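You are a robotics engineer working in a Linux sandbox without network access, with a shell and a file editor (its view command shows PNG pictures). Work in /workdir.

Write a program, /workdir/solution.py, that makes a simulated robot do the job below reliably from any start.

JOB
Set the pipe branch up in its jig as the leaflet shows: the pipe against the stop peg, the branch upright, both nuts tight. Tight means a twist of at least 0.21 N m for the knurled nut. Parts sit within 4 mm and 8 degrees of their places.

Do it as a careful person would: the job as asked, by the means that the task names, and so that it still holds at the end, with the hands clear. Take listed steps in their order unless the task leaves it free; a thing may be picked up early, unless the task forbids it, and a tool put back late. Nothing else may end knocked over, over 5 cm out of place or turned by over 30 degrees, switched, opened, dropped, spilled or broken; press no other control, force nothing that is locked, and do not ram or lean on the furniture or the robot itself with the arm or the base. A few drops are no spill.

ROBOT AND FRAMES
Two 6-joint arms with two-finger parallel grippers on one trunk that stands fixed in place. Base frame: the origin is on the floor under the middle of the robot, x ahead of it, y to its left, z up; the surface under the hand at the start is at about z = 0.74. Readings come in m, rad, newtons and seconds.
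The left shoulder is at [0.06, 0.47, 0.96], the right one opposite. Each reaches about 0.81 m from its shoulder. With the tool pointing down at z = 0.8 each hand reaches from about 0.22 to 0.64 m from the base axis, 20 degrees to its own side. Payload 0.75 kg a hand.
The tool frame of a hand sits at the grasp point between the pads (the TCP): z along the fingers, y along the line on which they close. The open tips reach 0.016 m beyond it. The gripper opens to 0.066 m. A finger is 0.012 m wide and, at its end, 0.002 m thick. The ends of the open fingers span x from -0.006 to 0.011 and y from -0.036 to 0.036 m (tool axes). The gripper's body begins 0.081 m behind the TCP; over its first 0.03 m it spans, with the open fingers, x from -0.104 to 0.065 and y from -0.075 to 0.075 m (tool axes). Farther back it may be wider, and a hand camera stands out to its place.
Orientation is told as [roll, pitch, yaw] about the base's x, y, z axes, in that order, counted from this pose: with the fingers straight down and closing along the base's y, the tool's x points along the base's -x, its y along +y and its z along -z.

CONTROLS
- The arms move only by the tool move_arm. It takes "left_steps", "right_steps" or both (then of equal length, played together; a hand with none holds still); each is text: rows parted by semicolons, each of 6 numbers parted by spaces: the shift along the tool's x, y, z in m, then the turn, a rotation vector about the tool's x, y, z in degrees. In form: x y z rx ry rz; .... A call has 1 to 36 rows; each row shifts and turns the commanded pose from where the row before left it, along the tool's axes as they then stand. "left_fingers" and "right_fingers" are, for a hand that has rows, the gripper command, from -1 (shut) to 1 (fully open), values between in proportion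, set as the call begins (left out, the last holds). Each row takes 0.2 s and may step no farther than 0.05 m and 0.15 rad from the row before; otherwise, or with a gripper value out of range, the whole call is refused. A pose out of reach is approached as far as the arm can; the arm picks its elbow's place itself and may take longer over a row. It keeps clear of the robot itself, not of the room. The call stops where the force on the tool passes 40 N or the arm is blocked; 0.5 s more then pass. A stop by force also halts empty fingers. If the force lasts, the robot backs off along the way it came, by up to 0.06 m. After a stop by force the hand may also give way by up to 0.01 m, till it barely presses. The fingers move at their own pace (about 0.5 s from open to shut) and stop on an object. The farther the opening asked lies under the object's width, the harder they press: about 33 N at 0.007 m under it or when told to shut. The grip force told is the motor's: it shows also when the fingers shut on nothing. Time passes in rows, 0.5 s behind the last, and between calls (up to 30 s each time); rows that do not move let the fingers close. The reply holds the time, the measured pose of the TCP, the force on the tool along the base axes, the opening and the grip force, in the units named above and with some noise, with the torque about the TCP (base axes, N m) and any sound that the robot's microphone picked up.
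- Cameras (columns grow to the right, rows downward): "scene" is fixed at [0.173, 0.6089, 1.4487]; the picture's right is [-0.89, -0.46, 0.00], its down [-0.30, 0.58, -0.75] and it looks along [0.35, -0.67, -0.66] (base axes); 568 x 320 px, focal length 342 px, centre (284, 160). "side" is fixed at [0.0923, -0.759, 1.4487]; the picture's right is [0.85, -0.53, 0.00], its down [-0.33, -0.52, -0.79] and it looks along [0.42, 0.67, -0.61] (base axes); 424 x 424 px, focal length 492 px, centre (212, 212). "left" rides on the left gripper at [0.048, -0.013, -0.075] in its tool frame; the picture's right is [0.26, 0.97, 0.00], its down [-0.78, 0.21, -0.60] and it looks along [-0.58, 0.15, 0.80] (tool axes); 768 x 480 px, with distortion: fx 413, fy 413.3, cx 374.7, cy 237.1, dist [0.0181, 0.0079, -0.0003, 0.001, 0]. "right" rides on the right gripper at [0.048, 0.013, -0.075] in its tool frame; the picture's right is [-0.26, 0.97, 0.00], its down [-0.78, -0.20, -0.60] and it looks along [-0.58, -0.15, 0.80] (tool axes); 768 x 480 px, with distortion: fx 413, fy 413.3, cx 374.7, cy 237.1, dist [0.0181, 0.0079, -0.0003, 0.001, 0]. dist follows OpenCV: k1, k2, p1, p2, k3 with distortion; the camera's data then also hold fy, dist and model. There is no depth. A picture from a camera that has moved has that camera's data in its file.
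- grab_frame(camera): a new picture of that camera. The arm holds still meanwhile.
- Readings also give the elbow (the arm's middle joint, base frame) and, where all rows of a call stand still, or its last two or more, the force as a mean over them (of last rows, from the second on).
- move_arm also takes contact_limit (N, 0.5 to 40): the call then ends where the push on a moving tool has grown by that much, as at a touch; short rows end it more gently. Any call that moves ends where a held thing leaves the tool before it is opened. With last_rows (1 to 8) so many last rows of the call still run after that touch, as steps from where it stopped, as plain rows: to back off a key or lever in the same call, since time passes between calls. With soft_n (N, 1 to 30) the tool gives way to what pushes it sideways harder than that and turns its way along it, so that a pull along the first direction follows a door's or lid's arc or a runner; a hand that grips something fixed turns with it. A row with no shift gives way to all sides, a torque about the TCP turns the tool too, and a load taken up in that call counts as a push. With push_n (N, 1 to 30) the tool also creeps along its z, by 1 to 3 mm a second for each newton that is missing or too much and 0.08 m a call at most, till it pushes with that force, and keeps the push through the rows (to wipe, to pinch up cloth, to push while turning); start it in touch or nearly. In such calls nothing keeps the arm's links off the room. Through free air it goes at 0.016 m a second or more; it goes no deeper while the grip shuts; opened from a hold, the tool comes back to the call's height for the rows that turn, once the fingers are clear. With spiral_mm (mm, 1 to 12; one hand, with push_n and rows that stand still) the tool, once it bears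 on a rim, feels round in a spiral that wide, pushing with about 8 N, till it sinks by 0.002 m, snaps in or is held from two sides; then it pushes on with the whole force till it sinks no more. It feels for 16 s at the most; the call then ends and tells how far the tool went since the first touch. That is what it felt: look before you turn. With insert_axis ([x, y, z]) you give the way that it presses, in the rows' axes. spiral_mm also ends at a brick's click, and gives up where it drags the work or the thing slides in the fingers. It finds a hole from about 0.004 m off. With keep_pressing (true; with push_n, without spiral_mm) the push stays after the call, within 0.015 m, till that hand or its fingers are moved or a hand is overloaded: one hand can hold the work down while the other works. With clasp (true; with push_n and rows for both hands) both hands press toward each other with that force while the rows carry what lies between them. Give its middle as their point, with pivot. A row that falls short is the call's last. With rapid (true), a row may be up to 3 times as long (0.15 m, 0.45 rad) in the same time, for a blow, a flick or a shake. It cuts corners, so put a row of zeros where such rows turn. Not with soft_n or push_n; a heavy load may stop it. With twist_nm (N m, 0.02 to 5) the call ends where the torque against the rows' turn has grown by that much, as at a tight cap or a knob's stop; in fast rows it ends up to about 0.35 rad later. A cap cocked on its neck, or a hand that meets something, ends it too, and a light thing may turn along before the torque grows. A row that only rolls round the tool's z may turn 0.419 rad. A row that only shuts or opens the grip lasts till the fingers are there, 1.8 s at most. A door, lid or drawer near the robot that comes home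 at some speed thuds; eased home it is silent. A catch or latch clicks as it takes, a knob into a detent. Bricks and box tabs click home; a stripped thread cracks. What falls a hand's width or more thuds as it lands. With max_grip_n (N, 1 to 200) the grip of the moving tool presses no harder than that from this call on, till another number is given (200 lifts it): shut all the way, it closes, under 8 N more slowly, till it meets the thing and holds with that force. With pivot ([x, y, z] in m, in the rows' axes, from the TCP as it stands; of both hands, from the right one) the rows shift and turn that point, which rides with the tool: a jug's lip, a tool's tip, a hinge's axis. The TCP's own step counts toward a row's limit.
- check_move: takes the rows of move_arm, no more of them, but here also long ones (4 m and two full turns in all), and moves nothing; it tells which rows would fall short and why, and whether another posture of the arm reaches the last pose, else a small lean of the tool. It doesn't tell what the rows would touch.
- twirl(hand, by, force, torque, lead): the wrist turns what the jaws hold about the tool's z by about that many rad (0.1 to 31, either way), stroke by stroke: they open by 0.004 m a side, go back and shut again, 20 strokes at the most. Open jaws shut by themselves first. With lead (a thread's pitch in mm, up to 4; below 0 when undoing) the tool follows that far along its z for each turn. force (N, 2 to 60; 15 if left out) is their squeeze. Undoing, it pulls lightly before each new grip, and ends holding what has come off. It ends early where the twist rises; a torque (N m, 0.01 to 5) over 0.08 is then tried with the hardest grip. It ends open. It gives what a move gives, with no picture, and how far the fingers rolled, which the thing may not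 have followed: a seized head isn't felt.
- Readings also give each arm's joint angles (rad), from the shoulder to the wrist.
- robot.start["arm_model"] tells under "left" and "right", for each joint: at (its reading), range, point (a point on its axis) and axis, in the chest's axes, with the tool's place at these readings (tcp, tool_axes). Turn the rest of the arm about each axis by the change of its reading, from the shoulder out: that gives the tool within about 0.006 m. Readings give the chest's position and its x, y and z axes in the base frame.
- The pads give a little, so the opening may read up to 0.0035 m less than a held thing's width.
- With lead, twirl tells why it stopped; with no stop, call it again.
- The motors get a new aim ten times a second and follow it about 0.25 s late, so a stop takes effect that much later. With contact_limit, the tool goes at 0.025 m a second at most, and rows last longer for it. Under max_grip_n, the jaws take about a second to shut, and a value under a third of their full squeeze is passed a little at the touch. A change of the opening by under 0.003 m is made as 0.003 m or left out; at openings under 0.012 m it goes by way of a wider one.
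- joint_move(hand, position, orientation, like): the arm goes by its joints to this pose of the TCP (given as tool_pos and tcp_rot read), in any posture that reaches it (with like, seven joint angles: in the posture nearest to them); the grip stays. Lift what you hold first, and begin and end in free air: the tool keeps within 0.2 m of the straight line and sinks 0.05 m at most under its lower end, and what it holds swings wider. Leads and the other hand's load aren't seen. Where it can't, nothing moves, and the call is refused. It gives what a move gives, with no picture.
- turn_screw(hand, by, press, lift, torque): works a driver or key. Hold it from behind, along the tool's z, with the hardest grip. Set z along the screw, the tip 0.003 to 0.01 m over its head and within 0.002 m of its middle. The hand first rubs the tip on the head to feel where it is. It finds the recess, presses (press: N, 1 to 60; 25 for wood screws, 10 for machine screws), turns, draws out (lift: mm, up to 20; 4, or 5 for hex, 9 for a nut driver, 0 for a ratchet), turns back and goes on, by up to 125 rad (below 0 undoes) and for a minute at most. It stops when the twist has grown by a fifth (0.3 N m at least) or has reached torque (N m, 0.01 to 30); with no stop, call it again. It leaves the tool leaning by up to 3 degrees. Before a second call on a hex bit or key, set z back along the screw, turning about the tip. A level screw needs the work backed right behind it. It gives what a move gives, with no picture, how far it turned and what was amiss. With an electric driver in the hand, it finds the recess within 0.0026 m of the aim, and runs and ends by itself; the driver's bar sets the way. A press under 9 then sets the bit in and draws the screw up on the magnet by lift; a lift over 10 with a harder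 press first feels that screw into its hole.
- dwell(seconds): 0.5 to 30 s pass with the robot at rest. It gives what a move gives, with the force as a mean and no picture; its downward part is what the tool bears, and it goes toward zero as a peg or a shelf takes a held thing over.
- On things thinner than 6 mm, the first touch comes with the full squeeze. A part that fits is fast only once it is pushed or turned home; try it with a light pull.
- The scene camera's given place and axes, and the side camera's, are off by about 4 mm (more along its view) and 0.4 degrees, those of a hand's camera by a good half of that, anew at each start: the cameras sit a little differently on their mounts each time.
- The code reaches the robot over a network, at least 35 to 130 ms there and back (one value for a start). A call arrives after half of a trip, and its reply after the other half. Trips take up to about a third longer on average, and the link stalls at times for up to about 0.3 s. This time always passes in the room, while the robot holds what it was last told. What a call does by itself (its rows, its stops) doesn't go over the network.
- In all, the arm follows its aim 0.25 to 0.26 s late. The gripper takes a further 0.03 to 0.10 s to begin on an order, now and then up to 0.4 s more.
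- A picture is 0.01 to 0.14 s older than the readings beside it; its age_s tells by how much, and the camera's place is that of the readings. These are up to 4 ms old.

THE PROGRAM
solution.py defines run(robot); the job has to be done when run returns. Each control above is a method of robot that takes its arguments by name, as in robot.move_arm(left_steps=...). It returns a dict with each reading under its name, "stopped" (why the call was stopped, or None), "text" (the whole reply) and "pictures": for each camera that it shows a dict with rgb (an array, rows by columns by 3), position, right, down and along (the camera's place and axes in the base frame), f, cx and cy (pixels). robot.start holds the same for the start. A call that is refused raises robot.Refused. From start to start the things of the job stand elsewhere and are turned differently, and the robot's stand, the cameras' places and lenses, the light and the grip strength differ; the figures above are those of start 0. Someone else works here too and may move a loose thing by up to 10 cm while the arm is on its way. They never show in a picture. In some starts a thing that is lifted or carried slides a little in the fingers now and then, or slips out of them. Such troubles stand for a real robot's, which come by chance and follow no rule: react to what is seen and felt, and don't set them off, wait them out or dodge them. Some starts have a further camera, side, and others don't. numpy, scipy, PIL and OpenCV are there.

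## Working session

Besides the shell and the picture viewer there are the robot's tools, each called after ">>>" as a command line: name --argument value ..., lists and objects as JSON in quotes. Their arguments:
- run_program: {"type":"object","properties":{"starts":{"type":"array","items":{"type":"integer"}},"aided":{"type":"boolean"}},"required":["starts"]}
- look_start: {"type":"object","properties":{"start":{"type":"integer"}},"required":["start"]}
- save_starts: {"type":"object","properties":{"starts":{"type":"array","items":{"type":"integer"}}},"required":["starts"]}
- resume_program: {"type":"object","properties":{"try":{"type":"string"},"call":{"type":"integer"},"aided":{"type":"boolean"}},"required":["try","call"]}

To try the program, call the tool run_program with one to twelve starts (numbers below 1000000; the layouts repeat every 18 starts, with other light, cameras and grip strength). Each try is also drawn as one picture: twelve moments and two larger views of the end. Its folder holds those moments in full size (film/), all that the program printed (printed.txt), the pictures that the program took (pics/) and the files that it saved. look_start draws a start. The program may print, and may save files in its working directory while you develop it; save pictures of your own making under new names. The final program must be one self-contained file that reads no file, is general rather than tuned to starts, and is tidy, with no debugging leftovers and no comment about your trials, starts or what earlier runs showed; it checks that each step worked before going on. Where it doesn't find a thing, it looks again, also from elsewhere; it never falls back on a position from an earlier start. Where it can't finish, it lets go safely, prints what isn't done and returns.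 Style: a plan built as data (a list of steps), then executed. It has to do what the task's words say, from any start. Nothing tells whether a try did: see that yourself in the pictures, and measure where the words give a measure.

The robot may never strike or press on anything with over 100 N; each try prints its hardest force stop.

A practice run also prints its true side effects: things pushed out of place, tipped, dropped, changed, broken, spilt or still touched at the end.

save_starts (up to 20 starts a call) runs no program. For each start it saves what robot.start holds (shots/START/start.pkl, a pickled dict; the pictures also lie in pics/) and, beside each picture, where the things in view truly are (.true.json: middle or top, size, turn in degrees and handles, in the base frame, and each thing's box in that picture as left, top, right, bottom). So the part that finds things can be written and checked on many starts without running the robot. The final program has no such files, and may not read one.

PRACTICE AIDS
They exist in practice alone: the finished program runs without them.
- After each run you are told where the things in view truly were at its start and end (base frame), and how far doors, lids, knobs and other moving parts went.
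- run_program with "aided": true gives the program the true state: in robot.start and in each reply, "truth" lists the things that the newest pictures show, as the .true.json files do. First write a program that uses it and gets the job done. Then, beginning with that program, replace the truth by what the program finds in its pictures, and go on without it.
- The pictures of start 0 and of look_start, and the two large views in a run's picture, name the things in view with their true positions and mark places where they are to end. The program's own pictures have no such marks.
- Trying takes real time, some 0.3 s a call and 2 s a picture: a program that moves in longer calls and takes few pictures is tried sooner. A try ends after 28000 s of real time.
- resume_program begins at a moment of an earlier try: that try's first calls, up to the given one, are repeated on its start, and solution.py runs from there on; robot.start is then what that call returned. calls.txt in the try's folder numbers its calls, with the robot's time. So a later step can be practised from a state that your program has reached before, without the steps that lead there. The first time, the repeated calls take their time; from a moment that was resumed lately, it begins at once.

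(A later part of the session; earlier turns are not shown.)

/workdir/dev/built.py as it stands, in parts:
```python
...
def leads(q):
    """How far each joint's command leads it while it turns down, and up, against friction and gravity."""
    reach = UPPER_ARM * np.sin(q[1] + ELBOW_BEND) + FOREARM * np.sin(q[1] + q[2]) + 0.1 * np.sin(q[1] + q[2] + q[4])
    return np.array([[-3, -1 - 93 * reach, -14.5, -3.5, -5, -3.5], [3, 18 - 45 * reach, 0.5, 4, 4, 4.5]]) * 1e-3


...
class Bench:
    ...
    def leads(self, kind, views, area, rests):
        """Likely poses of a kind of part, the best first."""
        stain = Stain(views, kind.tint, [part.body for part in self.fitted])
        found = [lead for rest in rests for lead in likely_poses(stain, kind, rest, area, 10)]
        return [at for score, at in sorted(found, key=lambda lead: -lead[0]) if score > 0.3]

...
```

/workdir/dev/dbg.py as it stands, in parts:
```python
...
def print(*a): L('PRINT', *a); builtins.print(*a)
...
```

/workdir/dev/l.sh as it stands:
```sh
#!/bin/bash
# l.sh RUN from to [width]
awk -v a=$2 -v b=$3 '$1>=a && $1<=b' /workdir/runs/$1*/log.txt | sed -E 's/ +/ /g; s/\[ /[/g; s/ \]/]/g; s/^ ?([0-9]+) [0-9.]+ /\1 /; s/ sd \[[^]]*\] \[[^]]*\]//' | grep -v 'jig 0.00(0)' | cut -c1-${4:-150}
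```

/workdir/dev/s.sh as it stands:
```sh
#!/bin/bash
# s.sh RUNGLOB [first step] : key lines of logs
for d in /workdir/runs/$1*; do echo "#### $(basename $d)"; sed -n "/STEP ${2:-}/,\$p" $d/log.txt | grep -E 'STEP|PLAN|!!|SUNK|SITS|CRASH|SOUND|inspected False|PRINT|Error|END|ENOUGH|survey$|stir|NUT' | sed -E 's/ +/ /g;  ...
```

```bash
cd /workdir; grep -h -E "STEP|real" runs/027_start{0,2}/log.txt | cut -c1-100; dev/l.sh 027_start0 866 930 170
```

```text
  33   45.0  ===== STEP 0 right vee block (real 57 s, cpu 14 s)
  70  106.0  ===== STEP 1 left vee block (real 106 s, cpu 17 s)
 141  214.7  ===== STEP 2 stop peg (real 199 s, cpu 22 s)
 245  369.1  ===== STEP 3 pipe (real 326 s, cpu 31 s)
 289  436.5  ===== STEP 4 saddle (real 398 s, cpu 36 s)
 379  570.8  ===== STEP 5 right strap (real 540 s, cpu 44 s)
 425  644.4  ===== STEP 6 left strap (real 601 s, cpu 48 s)
 682 1045.5  ===== STEP 7 right nut (real 940 s, cpu 64 s)
 955 1631.8  ===== STEP 8 left nut (real 1601 s, cpu 76 s)
1406 2495.2  real 3118 s, cpu 89 s
  33   45.4  ===== STEP 0 right vee block (real 56 s, cpu 14 s)
  72  111.5  ===== STEP 1 left vee block (real 109 s, cpu 17 s)
 205  309.2  ===== STEP 2 stop peg (real 271 s, cpu 24 s)
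 277  423.0  ===== STEP 3 pipe (real 362 s, cpu 31 s)
 317  484.9  ===== STEP 4 saddle (real 433 s, cpu 36 s)
 537  858.0  ===== STEP 5 right strap (real 802 s, cpu 50 s)
 620  979.2  ===== STEP 6 left strap (real 913 s, cpu 58 s)
 787 1247.9  ===== STEP 7 right nut (real 1132 s, cpu 72 s)
1053 1863.4  ===== STEP 8 left nut (real 1941 s, cpu 83 s)
1504 2738.3  real 3407 s, cpu 95 s
866 inch [0.8 1.8 0.] dip 0.0 tw 0.0 -> [35.6 -61.8 102.6] tilt8 roll0 lag [5.5 5. 8.7] F [-5.6 -3.5 0.3] w 44.0
867 inch [0.5 1.6 0.] dip 0.0 tw 0.0 -> [36.3 -60.7 102.6] tilt8 roll0 lag [4.8 5.8 8.8] F [-6.3 -3.8 -0.2] w 44.0
867 crept True
869 NUT circle 0->-75 at -73.5 Mz 0.32 None [34. -59.2 104.7] tilt8 roll0 lag [4.8 2.1 5.5] F [-5.2 -2.4 2.2] w 28.4
870 NUT circle -73->0 at -0.1 Mz -0.01 None [34.3 -61.5 103.] tilt7 roll-0 lag [5.6 3.2 7.8] F [-6.4 -5.1 0.6] w 44.4
870 creep to [36.1 -60. 102.5] tilt8 roll0
871 inch [1.6 1.4 0.] dip 0.0 tw 0.0 -> [35.4 -60.7 101.8] tilt7 roll-0 lag [6.1 3.7 9.] F [-6. -3.7 0.1] w 44.4
871 crept True
872 STOPPED stopped in row 16 (right hand): the torque grew by the amount asked; the commanded pose is now the measured one
873 settle -> [35. -60.8 100.3] tilt8 roll-0 lag [4.1 2.7 19.6] F [1.8 1.9 -4.] w 28.4
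873 NUT circle 0->-75 at -11.8 Mz -0.01 stopped in row 16 (right hand): the torque grew by the amount asked; the commanded pose is now the measured one [35. -60.8 100.3] 
873 TIGHTEN
874 inch [0. 0. 0.] dip 0.0 tw 1.2 -> [35.1 -60.6 101.4] tilt8 roll-0 lag [4.1 2.7 19.6] F [-0.7 0. -5.6] w 28.4 Mz 0.16 h 63.1
875 inch [0. 0. 0.] dip 0.0 tw 1.2 -> [35. -60.5 101.4] tilt8 roll-0 lag [4. 2.6 19.7] F [4.5 3.4 -2.4] w 28.0 Mz 0.27 h 61.9
876 inch [0. 0. 0.] dip 0.0 tw 1.2 -> [35.4 -60.4 101.4] tilt8 roll-0 lag [4. 2.5 19.7] F [4.1 3.5 -1.9] w 28.0 Mz 0.35 h 60.9
877 inch [0. 0. 0.] dip 0.0 tw 1.2 -> [35.2 -59.7 101.1] tilt8 roll-0 lag [3.8 2.4 19.8] F [3.2 2.8 5.4] w 28.0 Mz 0.35 h 59.7
878 inch [0. 0. 0.] dip 0.0 tw 1.2 -> [35.6 -60.3 101.1] tilt8 roll-0 lag [4. 2.4 19.7] F [-0.7 0.9 -3.4] w 28.0 Mz 0.35 h 58.7
879 inch [0. 0. 0.] dip 0.0 tw 1.2 -> [35. -60. 100.5] tilt8 roll-0 lag [3.9 2.3 19.8] F [1.1 0.3 -0.6] w 28.4 Mz 0.33 h 57.5
880 inch [0. 0. 0.] dip 0.0 tw 1.2 -> [34.9 -59.9 100.5] tilt8 roll-0 lag [4. 2.3 19.8] F [0.1 -0.3 -3.9] w 28.4 Mz 0.43 h 56.3
881 fingers None -> [35.1 -60.1 100.5] tilt8 roll-0 lag [4. 2.3 19.8] F [-0.3 0.5 -3.7] w 28.4
882 inch [0. 0. 0.] dip 0.0 tw 1.2 -> [35. -60. 100.7] tilt8 roll-0 lag [3.9 2.3 19.8] F [0.2 0.1 -1.1] w 28.4 Mz 0.35 h 55.1
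883 inch [0. 0. 0.] dip 0.0 tw 1.2 -> [34.6 -59.5 100.7] tilt8 roll-1 lag [4. 2.2 19.8] F [-1.7 -0.8 -5.7] w 28.4 Mz 0.40 h 54.1
884 inch [0. 0. 0.] dip 0.0 tw 1.2 -> [34.9 -59.9 100.7] tilt8 roll-1 lag [4. 2.2 19.8] F [4.3 4.4 -2.1] w 28.4 Mz 0.49 h 52.9
885 fingers None -> [34.8 -59.8 100.7] tilt8 roll-1 lag [4. 2.2 19.8] F [3.6 2.5 -3.1] w 28.4
886 NUT circle -12->0 at 0.1 Mz -0.02 None [36.5 -59.6 103.5] tilt8 roll0 lag [3. 1.5 7.7] F [-5.4 -3.6 -0.3] w 44.4
887 [887] jig 0.46(392) step [-0.4 0. -0.] [0. 0. -0.]
887 [887] nut 0.50(233) step [-0.2 -0.6 0.4] [0.5 -0.1 -0.] -> [36.1 -60.3 89.5] h0.0 l0.5
888 STOPPED stopped in row 5 (right hand): the torque grew by the amount asked; the commanded pose is now the measured one
889 settle -> [35.8 -58.6 102.9] tilt8 roll0 lag [3.5 2.9 18.6] F [0.5 1. -1.5] w 28.8
889 NUT circle 0->-75 at -0.8 Mz 0.01 stopped in row 5 (right hand): the torque grew by the amount asked; the commanded pose is now the measured one [35.8 -58.6 102.9] ti
889 TIGHTEN
890 inch [0. 0. 0.] dip 0.0 tw 1.2 -> [35.3 -59. 102.2] tilt7 roll0 lag [3.5 2.9 18.6] F [4. 1.4 0.6] w 28.8 Mz 0.22 h 74.0
891 inch [0. 0. 0.] dip 0.0 tw 1.2 -> [36.2 -58.8 102.8] tilt8 roll-0 lag [3.5 2.9 18.7] F [6.8 4.6 4.1] w 28.8 Mz 0.32 h 73.2
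892 inch [0. 0. 0.] dip 0.0 tw 1.2 -> [36.4 -59. 103.6] tilt8 roll-0 lag [3.6 2.6 18.7] F [3.6 2.2 2.6] w 28.8 Mz 0.31 h 72.1
893 inch [0. 0. 0.] dip 0.0 tw 1.2 -> [36.2 -58.2 103.6] tilt8 roll-0 lag [3.6 2.5 18.7] F [4.6 3.2 1.2] w 28.8 Mz 0.34 h 71.0
894 inch [0. 0. 0.] dip 0.0 tw 1.2 -> [35.7 -58.7 102.9] tilt7 roll-0 lag [3.8 2.5 18.8] F [3.7 2.6 0.8] w 28.8 Mz 0.32 h 69.5
895 inch [0. 0. 0.] dip 0.0 tw 1.2 -> [36.2 -58.8 102.9] tilt7 roll-0 lag [3.8 2.4 18.8] F [4.1 2.5 1.4] w 28.8 Mz 0.30 h 68.1
896 inch [0. 0. 0.] dip 0.0 tw 1.2 -> [35.2 -58.3 102.9] tilt7 roll-0 lag [3.9 2.4 18.8] F [4.1 2.2 0.5] w 28.8 Mz 0.25 h 67.1
897 inch [0. 0. 0.] dip 0.0 tw 1.2 -> [35.8 -59.2 102.8] tilt7 roll-0 lag [4. 2.4 18.9] F [3.6 2.8 1.8] w 28.8 Mz 0.27 h 65.6
898 inch [0. 0. 0.] dip 0.0 tw 1.2 -> [36.2 -58.9 103.6] tilt8 roll-0 lag [4.1 2.4 18.9] F [2.8 3.1 0.5] w 28.8 Mz 0.22 h 64.3
899 inch [0. 0. 0.] dip 0.0 tw 1.2 -> [36.1 -59.2 103.3] tilt7 roll-0 lag [4.1 2.3 18.9] F [2.7 1.5 -0.8] w 28.8 Mz 0.22 h 63.2
900 NUT circle -1->0 at 0.1 Mz -0.01 None [36. -59.5 103.7] tilt8 roll0 lag [3.6 1.1 7.] F [-5.6 -4.2 -0.2] w 44.0
901 [901] jig 0.46(392) step [-0.2 -0.1 0.1] [-0. 0.1 -0.]
901 [901] nut 0.49(231) step [-0.2 -0.6 0.4] [0.4 -0.2 -0.] -> [36.1 -60.3 89.5] h0.0 l0.5
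902 STOPPED stopped in row 7 (right hand): the torque grew by the amount asked; the commanded pose is now the measured one
903 settle -> [36. -57.6 102.7] tilt8 roll-0 lag [3.9 3.6 19.5] F [-1. 0.8 -1.7] w 28.8
903 NUT circle 0->-75 at -5.4 Mz -0.04 stopped in row 7 (right hand): the torque grew by the amount asked; the commanded pose is now the measured one [36. -57.6 102.7] ti
903 TIGHTEN
904 inch [0. 0. 0.] dip 0.0 tw 1.2 -> [35.8 -57.7 102.7] tilt8 roll-0 lag [4.1 3.6 19.5] F [-2. -2.4 -5.8] w 28.8 Mz 0.17 h 69.6
905 inch [0. 0. 0.] dip 0.0 tw 1.2 -> [35.7 -57.8 102.6] tilt8 roll-0 lag [4.1 3.5 19.5] F [-2.5 -2.3 -4.2] w 28.8 Mz 0.29 h 68.6
906 inch [0. 0. 0.] dip 0.0 tw 1.2 -> [36. -58. 102.6] tilt8 roll-0 lag [4. 3.5 19.6] F [2.9 2.2 6.1] w 28.8 Mz 0.28 h 67.2
907 inch [0. 0. 0.] dip 0.0 tw 1.2 -> [36.7 -58.1 103.4] tilt8 roll-1 lag [3.9 3.2 19.6] F [3.8 4.3 5.2] w 28.8 Mz 0.18 h 65.7
908 inch [0. 0. 0.] dip 0.0 tw 1.2 -> [36.4 -57.4 102.9] tilt8 roll-1 lag [4.1 3.2 19.5] F [2.5 1.1 -1.4] w 28.8 Mz 0.25 h 65.1
909 inch [0. 0. 0.] dip 0.0 tw 1.2 -> [36. -57.9 102.2] tilt8 roll-1 lag [4.2 3.1 19.5] F [-2.4 -1.4 -4.2] w 28.8 Mz 0.22 h 63.7
910 inch [0. 0. 0.] dip 0.0 tw 1.2 -> [36. -57.8 102.8] tilt8 roll-1 lag [4.2 3.2 19.5] F [-1.3 -0.5 -4.2] w 28.8 Mz 0.25 h 62.5
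911 inch [0. 0. 0.] dip 0.0 tw 1.2 -> [36.3 -57.6 102.8] tilt8 roll-1 lag [4.2 2.9 19.6] F [1.8 1.5 -2.7] w 28.8 Mz 0.22 h 60.8
912 inch [0. 0. 0.] dip 0.0 tw 1.2 -> [36.4 -57.9 102.7] tilt8 roll-1 lag [4.2 2.8 19.5] F [-3. -1.9 -3.8] w 28.8 Mz 0.18 h 59.8
913 inch [0. 0. 0.] dip 0.0 tw 1.2 -> [36.3 -57.5 102.7] tilt7 roll-1 lag [4.2 2.3 19.6] F [-2.1 -2.5 -5.2] w 28.8 Mz 0.14 h 58.5
914 NUT circle -5->0 at -0.4 Mz -0.03 None [37.4 -58.6 103.9] tilt7 roll0 lag [2.5 -0. 7.2] F [-3. -2.2 0.8] w 43.6
915 [915] jig 0.45(399) step [-0.6 -0.6 -0.2] [-0.1 0. 0.]
915 [915] nut 0.48(235) step [-0.1 -0.6 0.3] [0.4 -0.2 -0.] -> [36.1 -60.3 89.5] h0.0 l0.5
917 NUT circle 0->-75 at -73.7 Mz 0.23 None [29.7 -58.3 105.3] tilt7 roll-0 lag [8. 2.3 4.3] F [-18. -12.9 7.3] w 28.4
918 NUT circle -74->0 at 0.2 Mz 0.03 None [36.3 -59.3 103.2] tilt8 roll0 lag [3.4 0.8 7.2] F [-6.2 -3.4 -0.9] w 44.4
919 [919] jig 0.47(386) step [-0.5 0.1 0.1] [0. 0. -0.]
919 [919] nut 0.50(232) step [-0.2 -0.6 0.6] [0.5 -0. -0.] -> [36.1 -60.3 89.4] h0.0 l0.6
920 STOPPED stopped in row 6 (right hand): the torque grew by the amount asked; the commanded pose is now the measured one
921 settle -> [36. -58.6 103.3] tilt8 roll-0 lag [3.6 2.4 18.8] F [3.9 2.2 -3.] w 28.4
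921 NUT circle 0->-75 at -0.2 Mz 0.09 stopped in row 6 (right hand): the torque grew by the amount asked; the commanded pose is now the measured one [36. -58.6 103.3] til
921 TIGHTEN
922 inch [0. 0. 0.] dip 0.0 tw 1.2 -> [36.2 -58.9 103.3] tilt8 roll-0 lag [3.7 2.3 18.8] F [3.5 3.6 -1.3] w 28.4 Mz 0.21 h 74.9
923 inch [0. 0. 0.] dip 0.0 tw 1.2 -> [35.9 -58.9 102.7] tilt8 roll-0 lag [3.6 2.2 18.9] F [5.7 3.2 2.4] w 28.4 Mz 0.50 h 74.4
924 fingers None -> [36.2 -58.6 102.7] tilt8 roll-0 lag [3.6 2.2 18.9] F [4.4 2.4 1.] w 28.4
925 inch [0. 0. 0.] dip 0.0 tw 1.2 -> [35.7 -58. 103.5] tilt7 roll-0 lag [3.7 2. 19.] F [4.5 1.8 3.3] w 28.4 Mz 0.53 h 73.2
926 fingers None -> [36.2 -58.1 103.5] tilt7 roll-1 lag [3.8 2. 19.] F [4.5 2.2 1.6] w 28.4
927 inch [0. 0. 0.] dip 0.0 tw 1.2 -> [36.1 -59.1 102.9] tilt7 roll-1 lag [3.8 1.9 19.] F [5. 3.4 1.9] w 28.4 Mz 0.49 h 72.0
928 fingers None -> [35.8 -57.9 103.5] tilt7 roll-1 lag [3.8 1.9 19.] F [4.6 3.2 1.1] w 28.4
929 inch [0. 0. 0.] dip 0.0 tw 1.2 -> [36.2 -58.7 102.8] tilt7 roll-1 lag [3.9 1.8 19.1] F [4.4 3.1 0.8] w 28.4 Mz 0.48 h 70.8
930 fingers None -> [36.2 -58.7 102.8] tilt7 roll-1 lag [3.9 1.8 19.1] F [4.3 3.7 1.5] w 28.4
```

```bash
cd /workdir; ls runs/027_start0 runs/027_start0/pics | head -40; grep -E "NUT circle 0->|Mz.* h |nut 0|STEP|SITS" runs/027_start0/log.txt | awk '$1>=930' | sed -E 's/ +/ /g; s/\[ /[/g; s/^ ?([0-9]+) [0-9.]+ /\1 /; s/inch.*Mz/ Mz/; s/ (None|stopped).*//; s/ step.*->//; s/ sd.*//' | tr '\n' ';' | cut -c1-7000
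```

```text
runs/027_start0:
calls.txt
film
film.png
leads.pkl
log.txt
marks.pkl
pics
printed.txt
solution.py
state0.pkl
state1.pkl
state2.pkl
state3.pkl
state4.pkl
state5.pkl
state6.pkl
state7.pkl
state8.pkl

runs/027_start0/pics:
000_left.json
000_left.png
000_right.json
000_right.png
000_scene.json
000_scene.png
000_side.json
000_side.png
008_right.json
008_right.png
010_right.json
010_right.png
012_right.json
012_right.png
015_right.json
015_right.png
017_right.json
017_right.png
019_right.json
931  Mz 0.47 h 69.6;933  Mz 0.43 h 68.4;935  Mz 0.44 h 67.0;937  Mz 0.41 h 65.7;938  Mz 0.39 h 64.6;940 [940] nut 0.49(230) [36.1 -60.3 89.4] h0.0 l0.6;942 NUT circle 0->-75 at -3.0 Mz -0.04;943  Mz 0.31 h 72.0;944  Mz 0.46 h 71.4;946  Mz 0.46 h 70.4;948  Mz 0.48 h 69.3;950  Mz 0.52 h 68.0;955 [955] nut 0.33(169) [36.1 -60.3 89.5] h-0.0 l0.6;955 SITS True [36.1 -60.3 89.5] h-0.0 l0.6 | truth knurled nut [36. -60. 97.] err [0.1 -0.4 0.5] yaw 56.0 tilt 0;955 ===== STEP 8 left nut (real 1601 s, cpu 76 s);960 [958] nut 0.65(100) [-61. 242.4 0.2] h-0.0 l0.1;960 [960] nut 0.64(102) [-60.6 242.1 0.4] h-0.0 l0.1;962 [962] nut 0.70(158) [-61.6 242. 0.6] h-0.0 l0.2;964 [964] nut 0.71(193) [-62.2 241.9 0.9] h-0.0 l0.4;971 [971] nut 0.69(217) [-64.2 244.1 39.1] h0.6 l2.1;973 [973] nut 0.66(218) [33.6 60.2 133.1] h-14.9 l0.6;980 [980] nut 0.70(219) [37. 59.4 116.4] h-15.0 l1.9;1005 [1005] nut 0.70(219) [34.1 60.4 98. ] h-15.5 l1.1;1006 NUT circle 0->0 at 0.2 Mz 0.04;1007 [1007] nut 0.70(229) [35.9 60.1 97.2] h0.0 l0.1;1008 NUT circle 0->-75 at -75.2 Mz 0.09;1010 NUT circle 0->-75 at -74.9 Mz 0.07;1012 NUT circle 0->-75 at -74.6 Mz 0.11;1014 [1014] nut 0.69(233) [35.9 60.1 96.2] h0.0 l0.1;1015 NUT circle 0->-75 at -74.5 Mz 0.07;1017 NUT circle 0->-75 at -74.7 Mz 0.08;1019 NUT circle 0->-75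 at -74.9 Mz 0.06;1021 [1021] nut 0.68(233) [35.9 60.1 95.4] h0.0 l0.1;1022 NUT circle 0->-75 at -74.9 Mz 0.07;1024 NUT circle 0->-75 at -74.7 Mz 0.07;1026 NUT circle 0->-75 at -74.8 Mz 0.06;1028 [1028] nut 0.69(233) [35.9 60. 94.5] h0.0 l0.1;1029 NUT circle 0->-75 at -74.5 Mz 0.10;1031 NUT circle 0->-75 at -74.6 Mz 0.06;1033 NUT circle 0->-75 at -74.9 Mz 0.10;1035 [1035] nut 0.68(230) [35.9 60.1 93.7] h0.0 l0.2;1036 NUT circle 0->-75 at -74.6 Mz 0.07;1038 NUT circle 0->-75 at -74.7 Mz 0.07;1040 NUT circle 0->-75 at -74.8 Mz 0.05;1042 [1042] nut 0.68(232) [35.9 60.1 92.9] h0.0 l0.1;1043 NUT circle 0->-75 at -74.3 Mz 0.06;1045 NUT circle 0->-75 at -75.0 Mz 0.08;1047 NUT circle 0->-75 at -74.6 Mz 0.10;1049 [1049] nut 0.69(232) [35.9 60. 92.1] h0.0 l0.1;1050 NUT circle 0->-75 at -74.9 Mz 0.04;1052 NUT circle 0->-75 at -74.7 Mz 0.06;1054 NUT circle 0->-75 at -74.6 Mz 0.06;1056 [1056] nut 0.70(231) [35.9 60. 91.2] h0.0 l0.1;1057 NUT circle 0->-75 at -74.7 Mz 0.09;1059 NUT circle 0->-75 at -75.1 Mz 0.06;1061 NUT circle 0->-75 at -75.2 Mz 0.10;1063 [1063] nut 0.68(234) [35.9 60.1 90.5] h0.0 l0.1;1064 NUT circle 0->-75 at -74.8 Mz 0.08;1066 NUT circle 0->-75 at -74.4 Mz 0.08;1069 NUT circle 0->-75 at -74.7 Mz 0.08;1071 [1071] nut 0.67(222) [35.9 60.1 89.7] h0.0 l0.1;1073 NUT circle 0->-75 at -74.7 Mz 0.09;1077 NUT circle 0->-75 at -69.3 Mz 0.10;1080 NUT circle 0->-75 at -6.4 Mz -0.02;1081  Mz 0.26 h -21.8;1082  Mz 0.38 h -22.8;1083  Mz 0.20 h -23.8;1084  Mz 0.30 h -24.9;1085  Mz 0.25 h -26.1;1086  Mz 0.20 h -27.2;1087  Mz 0.39 h -28.2;1088  Mz 0.42 h -29.7;1089  Mz 0.42 h -31.1;1090  Mz 0.40 h -32.4;1092 [1092] nut 0.66(210) [36. 60.1 89.3] h0.0 l0.3;1094 NUT circle 0->-75 at -12.2 Mz -0.03;1095  Mz 0.27 h -27.5;1096  Mz 0.37 h -28.2;1097  Mz 0.46 h -29.4;1099  Mz 0.48 h -30.4;1101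  Mz 0.41 h -31.8;1102  Mz 0.44 h -32.7;1104  Mz 0.42 h -34.3;1105  Mz 0.40 h -35.3;1106  Mz 0.40 h -36.6;1107  Mz 0.37 h -38.2;1109 [1109] nut 0.67(210) [35.9 60. 89.3] h0.0 l0.3;1111 NUT circle 0->-75 at -1.4 Mz -0.05;1112  Mz 0.29 h -16.8;1113  Mz 0.27 h -18.0;1114  Mz 0.26 h -19.2;1115  Mz 0.24 h -20.4;1116  Mz 0.18 h -21.5;1117  Mz 0.11 h -23.1;1118  Mz 0.09 h -24.6;1119  Mz 0.14 h -25.6;1120  Mz 0.10 h -26.8;1121  Mz -0.01 h -27.7;1123 [1123] nut 0.68(208) [35.9 60. 89.3] h0.0 l0.3;1125 NUT circle 0->-75 at -0.8 Mz 0.04;1126  Mz 0.35 h -16.2;1127  Mz 0.22 h -17.5;1128  Mz 0.23 h -18.5;1129  Mz 0.19 h -20.2;1130  Mz 0.22 h -21.5;1131  Mz 0.18 h -22.8;1132  Mz 0.15 h -24.0;1133  Mz 0.08 h -25.5;1134  Mz 0.12 h -26.1;1135  Mz 0.12 h -27.3;1137 [1137] nut 0.66(208) [36. 60. 89.3] h0.0 l0.3;1139 NUT circle 0->-75 at -16.9 Mz -0.06;1140  Mz 0.23 h -32.5;1141  Mz 0.40 h -33.4;1142  Mz 0.44 h -34.2;1144  Mz 0.51 h -35.4;1146  Mz 0.44 h -36.5;1148  Mz 0.35 h -37.4;1149  Mz 0.35 h -38.9;1150  Mz 0.38 h -40.2;1151  Mz 0.36 h -41.4;1152  Mz 0.32 h -42.4;1154 [1154] nut 0.69(208) [36. 60.1 89.2] h0.0 l0.3;1156 NUT circle 0->-75 at 0.1 Mz -0.05;1157  Mz 0.29 h -15.2;1158  Mz 0.34 h -15.9;1159  Mz 0.35 h -17.6;1160  Mz 0.32 h -18.5;1161  Mz 0.27 h -19.6;1162  Mz 0.32 h -21.0;1163  Mz 0.08 h -23.1;1164  Mz 0.21 h -24.2;1165  Mz 0.21 h -25.4;1166  Mz 0.18 h -26.7;1167 NUT circle 0->0 at -0.0 Mz -0.02;1168 [1168] nut 0.68(210) [36. 60.1 89.2] h0.0 l0.4;1170 NUT circle 0->-75 at -0.4 Mz -0.04;1171  Mz 0.25 h -15.4;1172  Mz 0.38 h -16.1;1173  Mz 0.34 h -17.8;1174  Mz 0.22 h -19.1;1175  Mz 0.32 h -20.3;1176  Mz 0.28 h -21.6;1177  Mz 0.22 h -22.9;1178  Mz 0.21 h -24.2;1179  Mz 0.17 h -25.6;1180  Mz 0.18 h -26.8;1182 [1182] nut 0.68(209) [36. 60.1 89.2] h0.0 l0.3;1184 NUT circle 0->-75 at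 -0.3 Mz -0.09;1185  Mz 0.28 h -15.4;1186  Mz 0.34 h -16.4;1187  Mz 0.31 h -17.8;1188  Mz 0.30 h -19.0;1189  Mz 0.34 h -20.1;1190  Mz 0.24 h -21.4;1191  Mz 0.24 h -22.5;1192  Mz 0.12 h -24.3;1193  Mz 0.17 h -25.5;1194  Mz 0.20 h -26.7;1196 [1196] nut 0.68(209) [36. 60.1 89.2] h0.0 l0.3;1198 NUT circle 0->-75 at -0.3 Mz 0.08;1199  Mz 0.18 h -15.4;1200  Mz 0.34 h -16.1;1201  Mz 0.37 h -17.5;1202  Mz 0.28 h -19.3;1203  Mz 0.33 h -20.1;1204  Mz 0.25 h -21.5;1205  Mz 0.29 h -22.6;1206  Mz 0.26 h -24.2;1207  Mz 0.17 h -25.6;1208  Mz 0.20 h -26.6;1210 [1210] nut 0.66(209) [36. 60.1 89.2] h0.0 l0.3;1212 NUT circle 0->-75 at -0.2 Mz -0.03;1213  Mz 0.31 h -15.2;1214  Mz 0.33 h -16.5;1215  Mz 0.40 h -17.2;1216  Mz 0.32 h -19.0;1217  Mz 0.30 h -19.7;1218  Mz 0.27 h -21.4;1219  Mz 0.30 h -22.5;1220  Mz 0.25 h -24.3;1221  Mz 0.22 h -25.6;1222  Mz 0.19 h -26.6;1224 [1224] nut 0.66(208) [36. 60. 89.2] h0.0 l0.3;1226 NUT circle 0->-75 at -0.4 Mz -0.08;1227  Mz 0.34 h -15.5;1228  Mz 0.38 h -16.2;1229  Mz 0.33 h -17.6;1230  Mz 0.36 h -18.8;1231  Mz 0.31 h -20.1;1232  Mz 0.30 h -21.7;1233  Mz 0.28 h -22.9;1234  Mz 0.26 h -24.0;1235  Mz 0.21 h -25.4;1236  Mz 0.25 h -26.8;1238 [1238] nut 0.66(209) [36. 60.1 89.3] h0.0 l0.3;1240 NUT circle 0->-75 at 0.5 Mz -0.10;1241  Mz 0.36 h -14.7;1242  Mz 0.41 h -15.9;1243  Mz 0.37 h -16.7;1244  Mz 0.34 h -17.9;1245  Mz 0.32 h -19.6;1246  Mz 0.29 h -20.9;1247  Mz 0.27 h -22.0;1248  Mz 0.20 h -23.3;1249  Mz 0.25 h -24.6;1250  Mz 0.28 h -25.6;1251 NUT circle 0->0 at 0.0 Mz -0.04;1252 [1252] nut 0.66(210) [36. 60.1 89.2] h0.0 l0.4;1254 NUT circle 0->-75 at 0.4 Mz 0.00;1255  Mz 0.38 h -14.8;1256  Mz 0.40 h -15.7;1257  Mz 0.38 h -17.2;1258  Mz 0.42 h -18.2;1259  Mz 0.33 h -19.1;1260  Mz 0.31 h -20.9;1261  Mz 0.27 h -21.7;1262  Mz 0.29 h -23.2;1263  Mz 0.29 h -24.6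;1264  Mz 0.24 h -26.0;1265 NUT circle 0->0 at -0.1 Mz -0.04;1266 [1266] nut 0.65(211) [36. 60. 89.2] h0.0 l0.3;1268 NUT circle 0->-75 at 0.1 Mz -0.01;1269  Mz 0.37 h -15.1;1270  Mz 0.38 h -15.6;1271  Mz 0.40 h -16.7;1272  Mz 0.41 h -18.4;1273  Mz 0.36 h -19.5;1274  Mz 0.24 h -20.8;1275  Mz 0.
```

```bash
cd /workdir; sed -i 's/|stir|NUT/|stir/' dev/s.sh; for s in 2 8 13; do dev/s.sh 027_start$s | cut -c1-140 | grep -v SUNK; done
```

```text
#### 027_start2
33 STEP 0 right vee block
38 PLAN right final True cost 0.8 skew 0 w 52 pick [45.8 -341.2 23.5] tilt15 roll0 put [0. -98. 40.] tilt15 roll0
72 SITS True [-0.1 -98.2 16. ] h-179.9 l0.4 T[0. -98. 33.] yaw 90.0 tilt 0
72 STEP 1 left vee block
76 PLAN right final False cost 6.1 skew 0 w 52 pick [-128.9 -390.1 23.9] tilt8 roll0 put [-220. 0. 24.] tilt8 roll0
107 PLAN left final True cost 0.6 skew 0 w 52 pick [-219.8 1.3 24.2] tilt15 roll-0 put [-0. 98. 40.] tilt15 roll0
140 !! bring: the vee block met something on its way down
160 PLAN left final True cost 1.0 skew 0 w 52 pick [-218.7 0.8 23.9] tilt15 roll0 put [0. 98. 40.] tilt15 roll0
205 SITS True [0.1 97.7 16. ] h-180.0 l0.5 T[0. 98. 33.] yaw -90.0 tilt 0
205 STEP 2 stop peg
209 PLAN left final False cost 6.0 skew 0 w 16 pick [87.1 273. 51.6] tilt7 roll0 put [-220. 20. 52.] tilt8 roll0
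236 PLAN right final True cost 0.2 skew 0 w 16 pick [-219.5 18.8 41. ] tilt1 roll1 put [-0. -128.6 44. ] tilt0 roll0
277 SITS True [-0.3 -128.6 2.3] h-75.0 l0.5 T[0. -129. 33.] yaw 112.0 tilt 0
277 STEP 3 pipe
281 PLAN right final True cost 2.8 skew 0 w 42 pick [-34.7 -327.3 34.1] tilt24 roll10 put [0. 11.5 57.9] tilt25 roll10
317 SITS True [-0.3 -1.8 58.6] h-90.0 l0.4 T[0. -2. 58.] yaw 90.0 tilt 0
317 STEP 4 saddle
321 PLAN right final True cost 0.9 skew 0 w 34 pick [-111.6 12. 18.9] tilt22 roll0 put [-0. -0.5 89.3] tilt22 roll0
323 !! pick: the saddle is no longer where it was
337 PLAN right final True cost 0.8 skew 0 w 34 pick [-168.8 -61.7 19. ] tilt22 roll0 put [0. -0.5 89.3] tilt22 roll0
362 !! bring: the saddle met something on its way down
381 PLAN right final True cost 1.0 skew 0 w 34 pick [-169.8 -59.8 18.8] tilt23 roll-0 put [0. -0.5 89.3] tilt22 roll0
407 !! bring: the saddle met something on its way down
426 PLAN right final True cost 1.2 skew 0 w 34 pick [-169.7 -60.6 19.1] tilt23 roll1 put [0. -0.5 89.3] tilt22 roll0
447 !! bring: the saddle met something on its way down
469 PLAN right final True cost 0.8 skew 0 w 34 pick [-168.6 -62.4 19.2] tilt22 roll-0 put [-0. -0.5 89.3] tilt22 roll0
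494 !! bring: the saddle met something on its way down
514 PLAN right final True cost 1.3 skew 0 w 34 pick [-168.4 -61. 19.1] tilt22 roll1 put [-0. -0.5 89.3] tilt22 roll0
537 SITS True [0.7 0.6 69.9] h89.7 l0.8 T[0. -0. 86.] yaw -92.0 tilt 1
537 STEP 5 right strap
541 PLAN right final False cost 7.9 skew 0 w 22 pick [47.4 -228.1 8.5] tilt1 roll-1 put [-204. -106.9 9.5] tilt0 roll0
574 PLAN right final True cost 2.2 skew 0 w 22 pick [-188.1 -80.1 11.1] tilt16 roll-1 put [11.7 -60. 89.8] tilt15 roll0
620 SITS True [33.2 -60. 78.7] h0.3 l0.5 T[33. -60. 84.] yaw -90.0 tilt 0
620 STEP 6 left strap
624 PLAN right final False cost 8.5 skew 0 w 22 pick [-84.8 -305.8 8.9] tilt0 roll-0 put [-200. -108. 9.5] tilt0 roll0
656 PLAN left final True cost 2.4 skew 0 w 22 pick [-199.3 -78.4 10.9] tilt23 roll-1 put [11.6 60. 89.8] tilt22 roll0
692 !! bring: the strap met something on its way down
713 PLAN right final False cost 8.2 skew 0 w 22 pick [-198.5 -93. 8.3] tilt1 roll1 put [-220. 8. 9.5] tilt0 roll0
744 PLAN left final True cost 2.0 skew 0 w 22 pick [-219.6 23.7 10.1] tilt23 roll-0 put [11.6 60. 88.3] tilt22 roll0
787 SITS True [34.7 59.4 78.2] h0.5 l1.3 T[34. 59. 84.] yaw -90.0 tilt 0
787 STEP 7 right nut
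791 PLAN left final False cost 6.2 skew 0 w 30 pick [57.7 347.5 13.2] tilt0 roll-0 put [-220. 0. 13.] tilt0 roll0
817 PLAN right final True cost 1.2 skew 0 w 30 pick [-218.6 -0.5 14.7] tilt24 roll1 put [36.1 -60. 101.6] tilt22 roll0
1053 SITS True [36.1 -60.2 89.3] h-0.0 l0.4 T[36. -60. 97.] yaw -61.0 tilt 0
1053 STEP 8 left nut
1058 PLAN left final True cost 1.5 skew 0 w 30 pick [30.2 248.1 13.1] tilt30 roll-0 put [36.1 60. 101.6] tilt30 roll0
1504 CRASH Traceback (most recent call last):
 if D.n > D.limit: raise RuntimeError('budget')
RuntimeError: budget
1504 2738.3  real 3407 s, cpu 95 s
#### 027_start8
33 STEP 0 right vee block
38 PLAN right final True cost 1.9 skew 0 w 52 pick [161.5 -296. 23.2] tilt23 roll0 put [0. -98. 40.] tilt22 roll0
74 SITS True [0.2 -97.7 15.8] h0.3 l0.4 T[0. -98. 33.] yaw -90.0 tilt 0
74 STEP 1 left vee block
78 PLAN left final True cost 0.6 skew 0 w 52 pick [-172.5 -38.7 23.6] tilt15 roll-0 put [-0. 98. 40.] tilt15 roll0
114 SITS True [0.2 97.6 16. ] h-180.0 l0.3 T[0. 98. 33.] yaw 90.0 tilt 0
114 STEP 2 stop peg
118 PLAN left final False cost 5.3 skew 0 w 16 pick [26. 224.7 41.4] tilt7 roll-0 put [-160. -20. 42.] tilt8 roll0
150 PLAN right final True cost 0.2 skew 0 w 16 pick [-159.2 -21.5 41. ] tilt1 roll1 put [0. -128.6 44. ] tilt0 roll0
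188 SITS True [0.3 -128.4 2.5] h-0.1 l0.4 T[0. -128. 33.] yaw -43.0 tilt 0
188 STEP 3 pipe
192 PLAN right final True cost 3.7 skew 0 w 42 pick [-15.8 -349.3 24.1] tilt18 roll10 put [-0. -12.5 57.9] tilt18 roll10
240 SITS False [-0.4 0.1 60.9] h-89.9 l3.3 T[0. -0. 58.] yaw -90.0 tilt 4
244 PLAN right final True cost 2.1 skew 0 w 42 pick [-0.1 -0.6 58.5] tilt23 roll7 put [0. -0.5 57.9] tilt25 roll10
294 SITS True [-0.3 -1.8 58.2] h-90.0 l0.1 T[0. -2. 58.] yaw -90.0 tilt 0
294 STEP 4 saddle
299 PLAN left final True cost 1.4 skew 0 w 34 pick [-124.1 235.8 18.5] tilt30 roll0 put [0. -0.5 89.3] tilt30 roll0
329 SITS True [0.4 -2.2 70. ] h90.2 l0.3 T[0. -2. 86.] yaw -88.0 tilt 0
329 STEP 5 right strap
334 !! choose: no hand can take the right strap to its place
338 !! choose: no hand can take the right strap to its place
342 !! choose: no hand can take the right strap to its place
346 !! choose: no hand can take the right strap to its place
350 !! choose: no hand can take the right strap to its place
354 !! choose: no hand can take the right strap to its place
358 !! choose: no hand can take the right strap to its place
362 !! choose: no hand can take the right strap to its place
366 !! choose: no hand can take the right strap to its place
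370 !! choose: no hand can take the right strap to its place
374 !! choose: no hand can take the right strap to its place
378 !! choose: no hand can take the right strap to its place
382 !! choose: no hand can take the right strap to its place
386 !! choose: no hand can take the right strap to its place
386 CRASH Traceback (most recent call last):
 386  581.8  real 568 s, cpu 56 s
#### 027_start13
33 STEP 0 right vee block
38 PLAN right final True cost 0.5 skew 0 w 24 pick [136.8 -272.6 14.1] tilt7 roll0 put [-17. -98. 31.] tilt8 roll0
77 SITS True [-0.1 -97.5 16.6] h-179.9 l0.4 T[0. -98. 33.] yaw -90.0 tilt 0
77 STEP 1 left vee block
81 PLAN left final True cost 0.4 skew 0 w 52 pick [-109.5 47.2 23.1] tilt7 roll-0 put [-0. 98. 40.] tilt8 roll0
135 SITS True [0. 98.1 15.9] h179.9 l0.3 T[0. 98. 33.] yaw 90.0 tilt 0
135 STEP 2 stop peg
139 PLAN left final False cost 5.8 skew 0 w 16 pick [190.9 353.5 41. ] tilt15 roll0 put [-140. 60. 42.] tilt15 roll0
172 PLAN right final True cost 0.3 skew 0 w 16 pick [-138.7 59.6 50.8] tilt1 roll1 put [0. -128.6 54. ] tilt0 roll0
264 SITS True [0.1 -128.4 2.5] h-60.0 l0.5 T[0. -128. 33.] yaw -10.0 tilt 0
264 STEP 3 pipe
268 PLAN right final True cost 4.7 skew 0 w 42 pick [-85.5 -272.1 21.7] tilt30 roll20 put [-0. -0.5 57.9] tilt30 roll20
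315 SITS True [-0.1 -2.1 58.3] h-90.0 l1.0 T[0. -2. 58.] yaw 90.0 tilt 2
315 STEP 4 saddle
320 PLAN left final True cost 2.6 skew 0 w 34 pick [87.6 367.2 17.8] tilt23 roll-0 put [0. -0.5 89.3] tilt22 roll0
334 !! inch: the way is out of reach
335 !! glide: the way is out of reach
341 stir 2.0 -> [-0.9 -0.5 88.6] tilt21 roll-0 lag [0.8 -2.6 17.3] F [5.3 -6.6 3.6] w 33.3
345 stir 3.0 -> [-0.3 -4.6 88.7] tilt23 roll-0 lag [0.2 0.4 5.7] F [7.1 -8.8 9.3] w 33.3
355 survey
389 inspected False [141.4 -420. 30.6] h0.0 l180.0 T[121. -429. 5.] yaw -80.0 tilt 0
393 inspected False [91. -449.1 17. ] h180.0 l90.0 T[121. -429. 5.] yaw -80.0 tilt 0
397 inspected False [61.9 -217. 17. ] h31.3 l90.0 T[33. -222. 5.] yaw 68.0 tilt 0
397 survey
431 inspected False [111.2 -447. 17. ] h-32.8 l90.0 T[121. -429. 5.] yaw -80.0 tilt 0
435 inspected False [11.7 -192.5 17.1] h79.0 l89.8 T[33. -222. 5.] yaw 68.0 tilt 0
439 inspected False [94.2 -431.8 30.6] h0.0 l180.0 T[121. -429. 5.] yaw -80.0 tilt 0
439 CRASH Traceback (most recent call last):
 439  676.2  real 631 s, cpu 51 s
```

```bash
cd /workdir; dev/l.sh 027_start0 304 317 140; echo; dev/l.sh 027_start0 488 503 140
```

```text
304 fingers 0 -> [-80.3 -59.1 16.4] tilt7 roll-1 lag [4.1 4.4 7.3] F [-0.9 0.7 7.5] w 33.2
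305 glide to [-80.3 -59.1 56.4] tilt7 roll-1 -> [-83.5 -61. 53.4] tilt6 roll-1 lag [9.1 10.4 28.4] F [0.1 -0.1 -4.7] w 33.2
306 [306] jig 0.68(231) step [-0.6 1.2 0.2] [0. -0. 0.]
306 [306] saddle 0.49(443) step [0.3 0.6 1.3] [0.2 -1.7 0.2] -> [-83.3 -61.1 37.] h95.8 l0.7
306 load True [-83.3 -61.1 37.] h95.8 l0.7 | truth branch saddle [-83. -61. 53.] err [-0.2 -0.3 -0.7] yaw -84.0 tilt 1
306 INSERT
306 BRING
307 go right [-0.2 -0.3 113.1] tilt7 roll-2 -> [-2.9 -2.7 112.2] tilt6 roll-1 lag [5.4 4.9 9.4] F [-5.8 -6.7 -1.6] w 33.2 q [46.3 50. 49. -4
308 [308] jig 0.60(115) step [-1.4 1.1 -0.1] [0.1 0.1 0.1]
308 [308] saddle 0.54(443) step [0.1 0.1 0.1] [0.2 -0.1 0.4] -> [-2.4 -3.2 96.] h90.0 l0.9
308 load True [-2.4 -3.2 96.] h90.0 l0.9 | truth branch saddle [-2. -3. 112.] err [-0.2 -0.3 -0.7] yaw -90.0 tilt 1
308 creep to [1.6 1.4 97.] tilt7 roll-2
309 inch [5.8 6.1 0.] dip 0.0 tw 0.0 -> [3.8 3.3 111.7] tilt6 roll-1 lag [4.7 5. 11.1] F [-6.4 -6.2 -1.4] w 33.2
310 inch [-0. -0. 0.] dip 8.0 tw 0.0 -> [3.5 2.3 104.8] tilt6 roll-2 lag [4.2 5.2 10.1] F [-6.9 -6.3 -1.8] w 33.2
311 inch [0.1 0.1 0.] dip 6.1 tw 0.8 -> [2. 1.3 94.6] tilt6 roll-2 lag [3.6 5.6 12.7] F [2.6 2.6 2.9] w 33.2
311 crept True
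312 [312] jig 0.64(44) step [-0.7 0.9 0.2] [0. 0.1 0.]
312 [312] saddle 0.56(441) step [-0. 0. -0.] [0.1 0. 0.1] -> [2.8 0.1 78.8] h89.9 l1.4
312 load True [2.8 0.1 78.8] h89.9 l1.4 | truth branch saddle [3. 0. 94.] err [0.2 0.3 0.1] yaw -90.0 tilt 1
312 creep to [0.6 0.4 90.] tilt7 roll-2
313 inch [-1.1 0.9 0.] dip 4.4 tw 0.8 -> [3.3 0.8 95.7] tilt7 roll-2 lag [1.9 5.5 8.4] F [3.5 3. 11.] w 33.2
314 inch [-1.5 0.7 0.] dip 4.5 tw 0.0 -> [3.2 1. 95.3] tilt7 roll-2 lag [-0.1 5.7 3.9] F [1.6 0. 10.] w 33.2
315 inch [-1.5 0.4 0.] dip 4.3 tw 0.0 -> [2.5 1.4 95.3] tilt7 roll-2 lag [-1.9 5.5 -0.4] F [0.9 -0.9 10.7] w 33.2
316 inch [-0.9 -0. 0.] dip 4.3 tw 0.0 -> [2.7 1.1 94.5] tilt7 roll-2 lag [-3.5 4.9 -4.6] F [5.4 2.4 15.2] w 33.2
316 crept False
316 !! bring: the saddle met something on its way down
316 !! insert: the saddle met something on its way down
316 FREE_HAND
317 fingers None -> [2.4 0.9 95.] tilt7 roll-2 lag [-3.5 4.9 -4.6] F [5.6 3.1 15.2] w 33.2

488 inch [-0.7 0.8 0.] dip 0.0 tw 0.0 -> [26.3 61.3 130.4] tilt27 roll0 lag [3. 5.4 13.2] F [-5.6 -7.8 -1.6] w 21.2
488 crept True
489 [489] jig 0.69(164) step [-0.9 0.7 -0.4] [0.1 0.1 0.]
489 [489] strap 0.64(232) step [0.1 -0.1 -0.1] [-0.1 -0. 0.] -> [35.6 60.8 116.7] h0.0 l1.7
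489 load True [35.6 60.8 116.7] h0.0 l1.7 | truth clamp strap [35. 60. 122.] err [0.7 0.9 -0.4] yaw -90.0 tilt 2
489 creep to [24.8 60.6 123.7] tilt28 roll2
490 inch [-0.7 0.4 0.] dip 4.9 tw 1.0 -> [25. 59.6 113.2] tilt27 roll0 lag [3.9 5.8 25.3] F [6.6 7.7 -0.9] w 21.2
491 inch [-1. 0. 0.] dip 0.0 tw 0.0 -> [24.9 59.6 112.3] tilt27 roll0 lag [3. 6. 26.1] F [6.7 6.4 -0.9] w 21.2
492 inch [-0.9 -0.1 0.] dip 0.0 tw 0.0 -> [23.7 59.9 109.6] tilt27 roll0 lag [2.2 5.9 28.3] F [9.5 12.4 0.8] w 21.2
493 inch [-0.2 -0.6 0.] dip 0.0 tw 0.0 -> [23.8 60.3 109.4] tilt27 roll0 lag [2. 5.4 28.3] F [10.8 12.2 -0.2] w 21.2
494 inch [-0.3 -1.1 0.] dip 0.0 tw 0.0 -> [23.9 59.9 109.6] tilt27 roll0 lag [1.8 4.4 28.3] F [11.9 14.3 0.3] w 21.2
495 inch [-0.4 -0.7 0.] dip 0.0 tw 0.0 -> [23.8 59.9 109.8] tilt28 roll0 lag [1.6 3.9 28.4] F [14.9 18.8 -1.8] w 21.2
496 inch [-0.3 -0.8 0.] dip 0.0 tw 0.0 -> [23.8 60. 109.8] tilt28 roll0 lag [1.3 3.1 28.3] F [15.7 18.1 -2.3] w 21.2
497 inch [-0.3 -0.8 0.] dip 0.0 tw 0.0 -> [23.3 59.7 109.8] tilt28 roll1 lag [1.1 2.4 28.4] F [17.9 21.1 -2.1] w 21.2
498 inch [0.1 -0.6 0.] dip 0.0 tw 0.0 -> [23.4 60.1 109.9] tilt28 roll1 lag [1.4 2.1 28.3] F [18.1 20.2 -4.3] w 21.2
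499 inch [-0. -1. 0.] dip 0.0 tw 0.0 -> [23.6 60.1 109.7] tilt28 roll1 lag [1.3 1.1 28.4] F [18.4 21. -2.6] w 21.2
500 inch [-0.2 -1. 0.] dip 0.0 tw 0.0 -> [23.4 60.2 110.1] tilt28 roll1 lag [1.1 0.2 28.4] F [18.3 22.2 -3.] w 21.2
501 inch [0. -1.1 0.] dip 0.0 tw 0.0 -> [23. 59.8 109.2] tilt28 roll1 lag [1.3 -0.7 28.3] F [20.7 23.9 -3.9] w 21.2
502 inch [0.2 -0.9 0.] dip 0.0 tw 0.0 -> [23.9 59.2 109.6] tilt28 roll1 lag [1.7 -1.5 28.4] F [22.2 25.8 -4.2] w 21.2
502 crept False
502 !! bring: the strap met something on its way down
502 !! insert: the strap met something on its way down
502 FREE_HAND
503 fingers None -> [23.7 59. 110.1] tilt28 roll1 lag [1.8 -1.4 28.3] F [21.6 25.9 -6.6] w 21.2
```

```bash
cd /workdir; cat > dev/jl.py <<'E'
"""jl.py RUN from to: joint changes (mrad) per call: command change, joint change, lead"""
import sys,pickle,glob,numpy as np
np.set_printoptions(precision=0,suppress=True,linewidth=200,formatter={'float':lambda x:'%5.0f'%x})
d=glob.glob(f'/workdir/runs/{sys.argv[1]}*')[0];Ls=pickle.load(open(d+'/leads.pkl','rb'));prev={}
for n,name,fn,b,path,j,c,F,M,load in Ls:
    if int(sys.argv[2])<=n<=int(sys.argv[3]):
        print(n,fn[:5].ljust(5),'%2d'%len(path),'dc',(c-prev.get(name,c))*1e3,'dq',(j-b)*1e3,'lead',(c-j)*1e3)
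    prev[name]=c
E
python dev/jl.py 027_start0 483 494; python dev/jl.py 027_start0 307 316; grep -n -E "^ *(489|490|491) " runs/027_start0/calls.txt | cut -c1-400
```

```text
483 inch   6 dc [   -4    41   -79     7    34   -19] dq [   -1    35   -65     8    25   -20] lead [   -0     9   -54    -6    19    -4]
484 inch   3 dc [   -5     5   -10     2     3    -7] dq [   -4     7   -12     2     5    -5] lead [   -1     8   -53    -6    17    -5]
485 inch   7 dc [    0    12     0    -0    -0     0] dq [   -1    10    -3     0    -4     0] lead [    0    10   -49    -6    20    -5]
486 inch   5 dc [    0     2    13    -1    -6     3] dq [    0     9     3    -4     6     0] lead [    0     3   -40    -3     9    -2]
487 inch   2 dc [    2     6   -11     0     6    -0] dq [    0     5    -5     0     1     0] lead [    2     3   -45    -3    13    -3]
488 inch   1 dc [    2     1    -3    -0     2     1] dq [    1     2    -7     0     4     0] lead [    3     3   -41    -3    11    -2]
490 inch   5 dc [    1   -18    53    -7   -41    20] dq [   -1     1    51    -5   -46    19] lead [    4   -18   -39    -5    16    -4]
491 inch   1 dc [    1    -4     7    -1    -3     3] dq [    0     0     3     0    -3     0] lead [    5   -22   -35    -6    16    -1]
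492 inch   1 dc [    1    -4     8    -1    -3     3] dq [    2     0     9    -3    -7     4] lead [    5   -26   -36    -4    20    -2]
493 inch   1 dc [   -0    -4     7    -0    -3     1] dq [    0    -1     3     0    -5     2] lead [    4   -29   -32    -4    22    -3]
494 inch   1 dc [   -1    -7    13    -1    -6     2] dq [    0    -6    12    -4    -9     0] lead [    4   -29   -31    -1    25    -1]
307 swing  8 dc [  -37   325  -749    13   474    18] dq [  -40   277  -735    20   474     9] lead [    3     4   -40    -9    10    11]
309 inch   8 dc [    0    51   -98     1    46    -4] dq [   -1    53   -97     0    46    -3] lead [    3     5   -43    -9    13     7]
310 inch   7 dc [   -0    13     0     0    -0    -0] dq [    0    14    -4    -3     2     0] lead [    3     5   -39    -6    11     7]
311 inch   6 dc [    3    -6    32    -8   -27     5] dq [    2     4    27    -5   -26     4] lead [    4    -5   -34    -9    10     8]
313 inch   4 dc [    4   -12    38    -5   -32     6] dq [    3   -12    24   -11   -23     5] lead [    5    -3   -20    -1     0     6]
314 inch   5 dc [    3     5     5    -0    -2     3] dq [    0    -4     9     0    -9     0] lead [    7     6   -23    -1     7     9]
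315 inch   4 dc [    2     3     7    -0    -3     3] dq [    2    -7    14    -3   -12     7] lead [    8    16   -30     2    16     5]
316 inch   4 dc [    1     4     7    -0    -3     2] dq [    0    -1     5    -2    -5     2] lead [    9    21   -28     4    17     4]
489:489 754.2 s grab_frame
490:490 755.9 s move_arm
491:491 756.7 s move_arm
```

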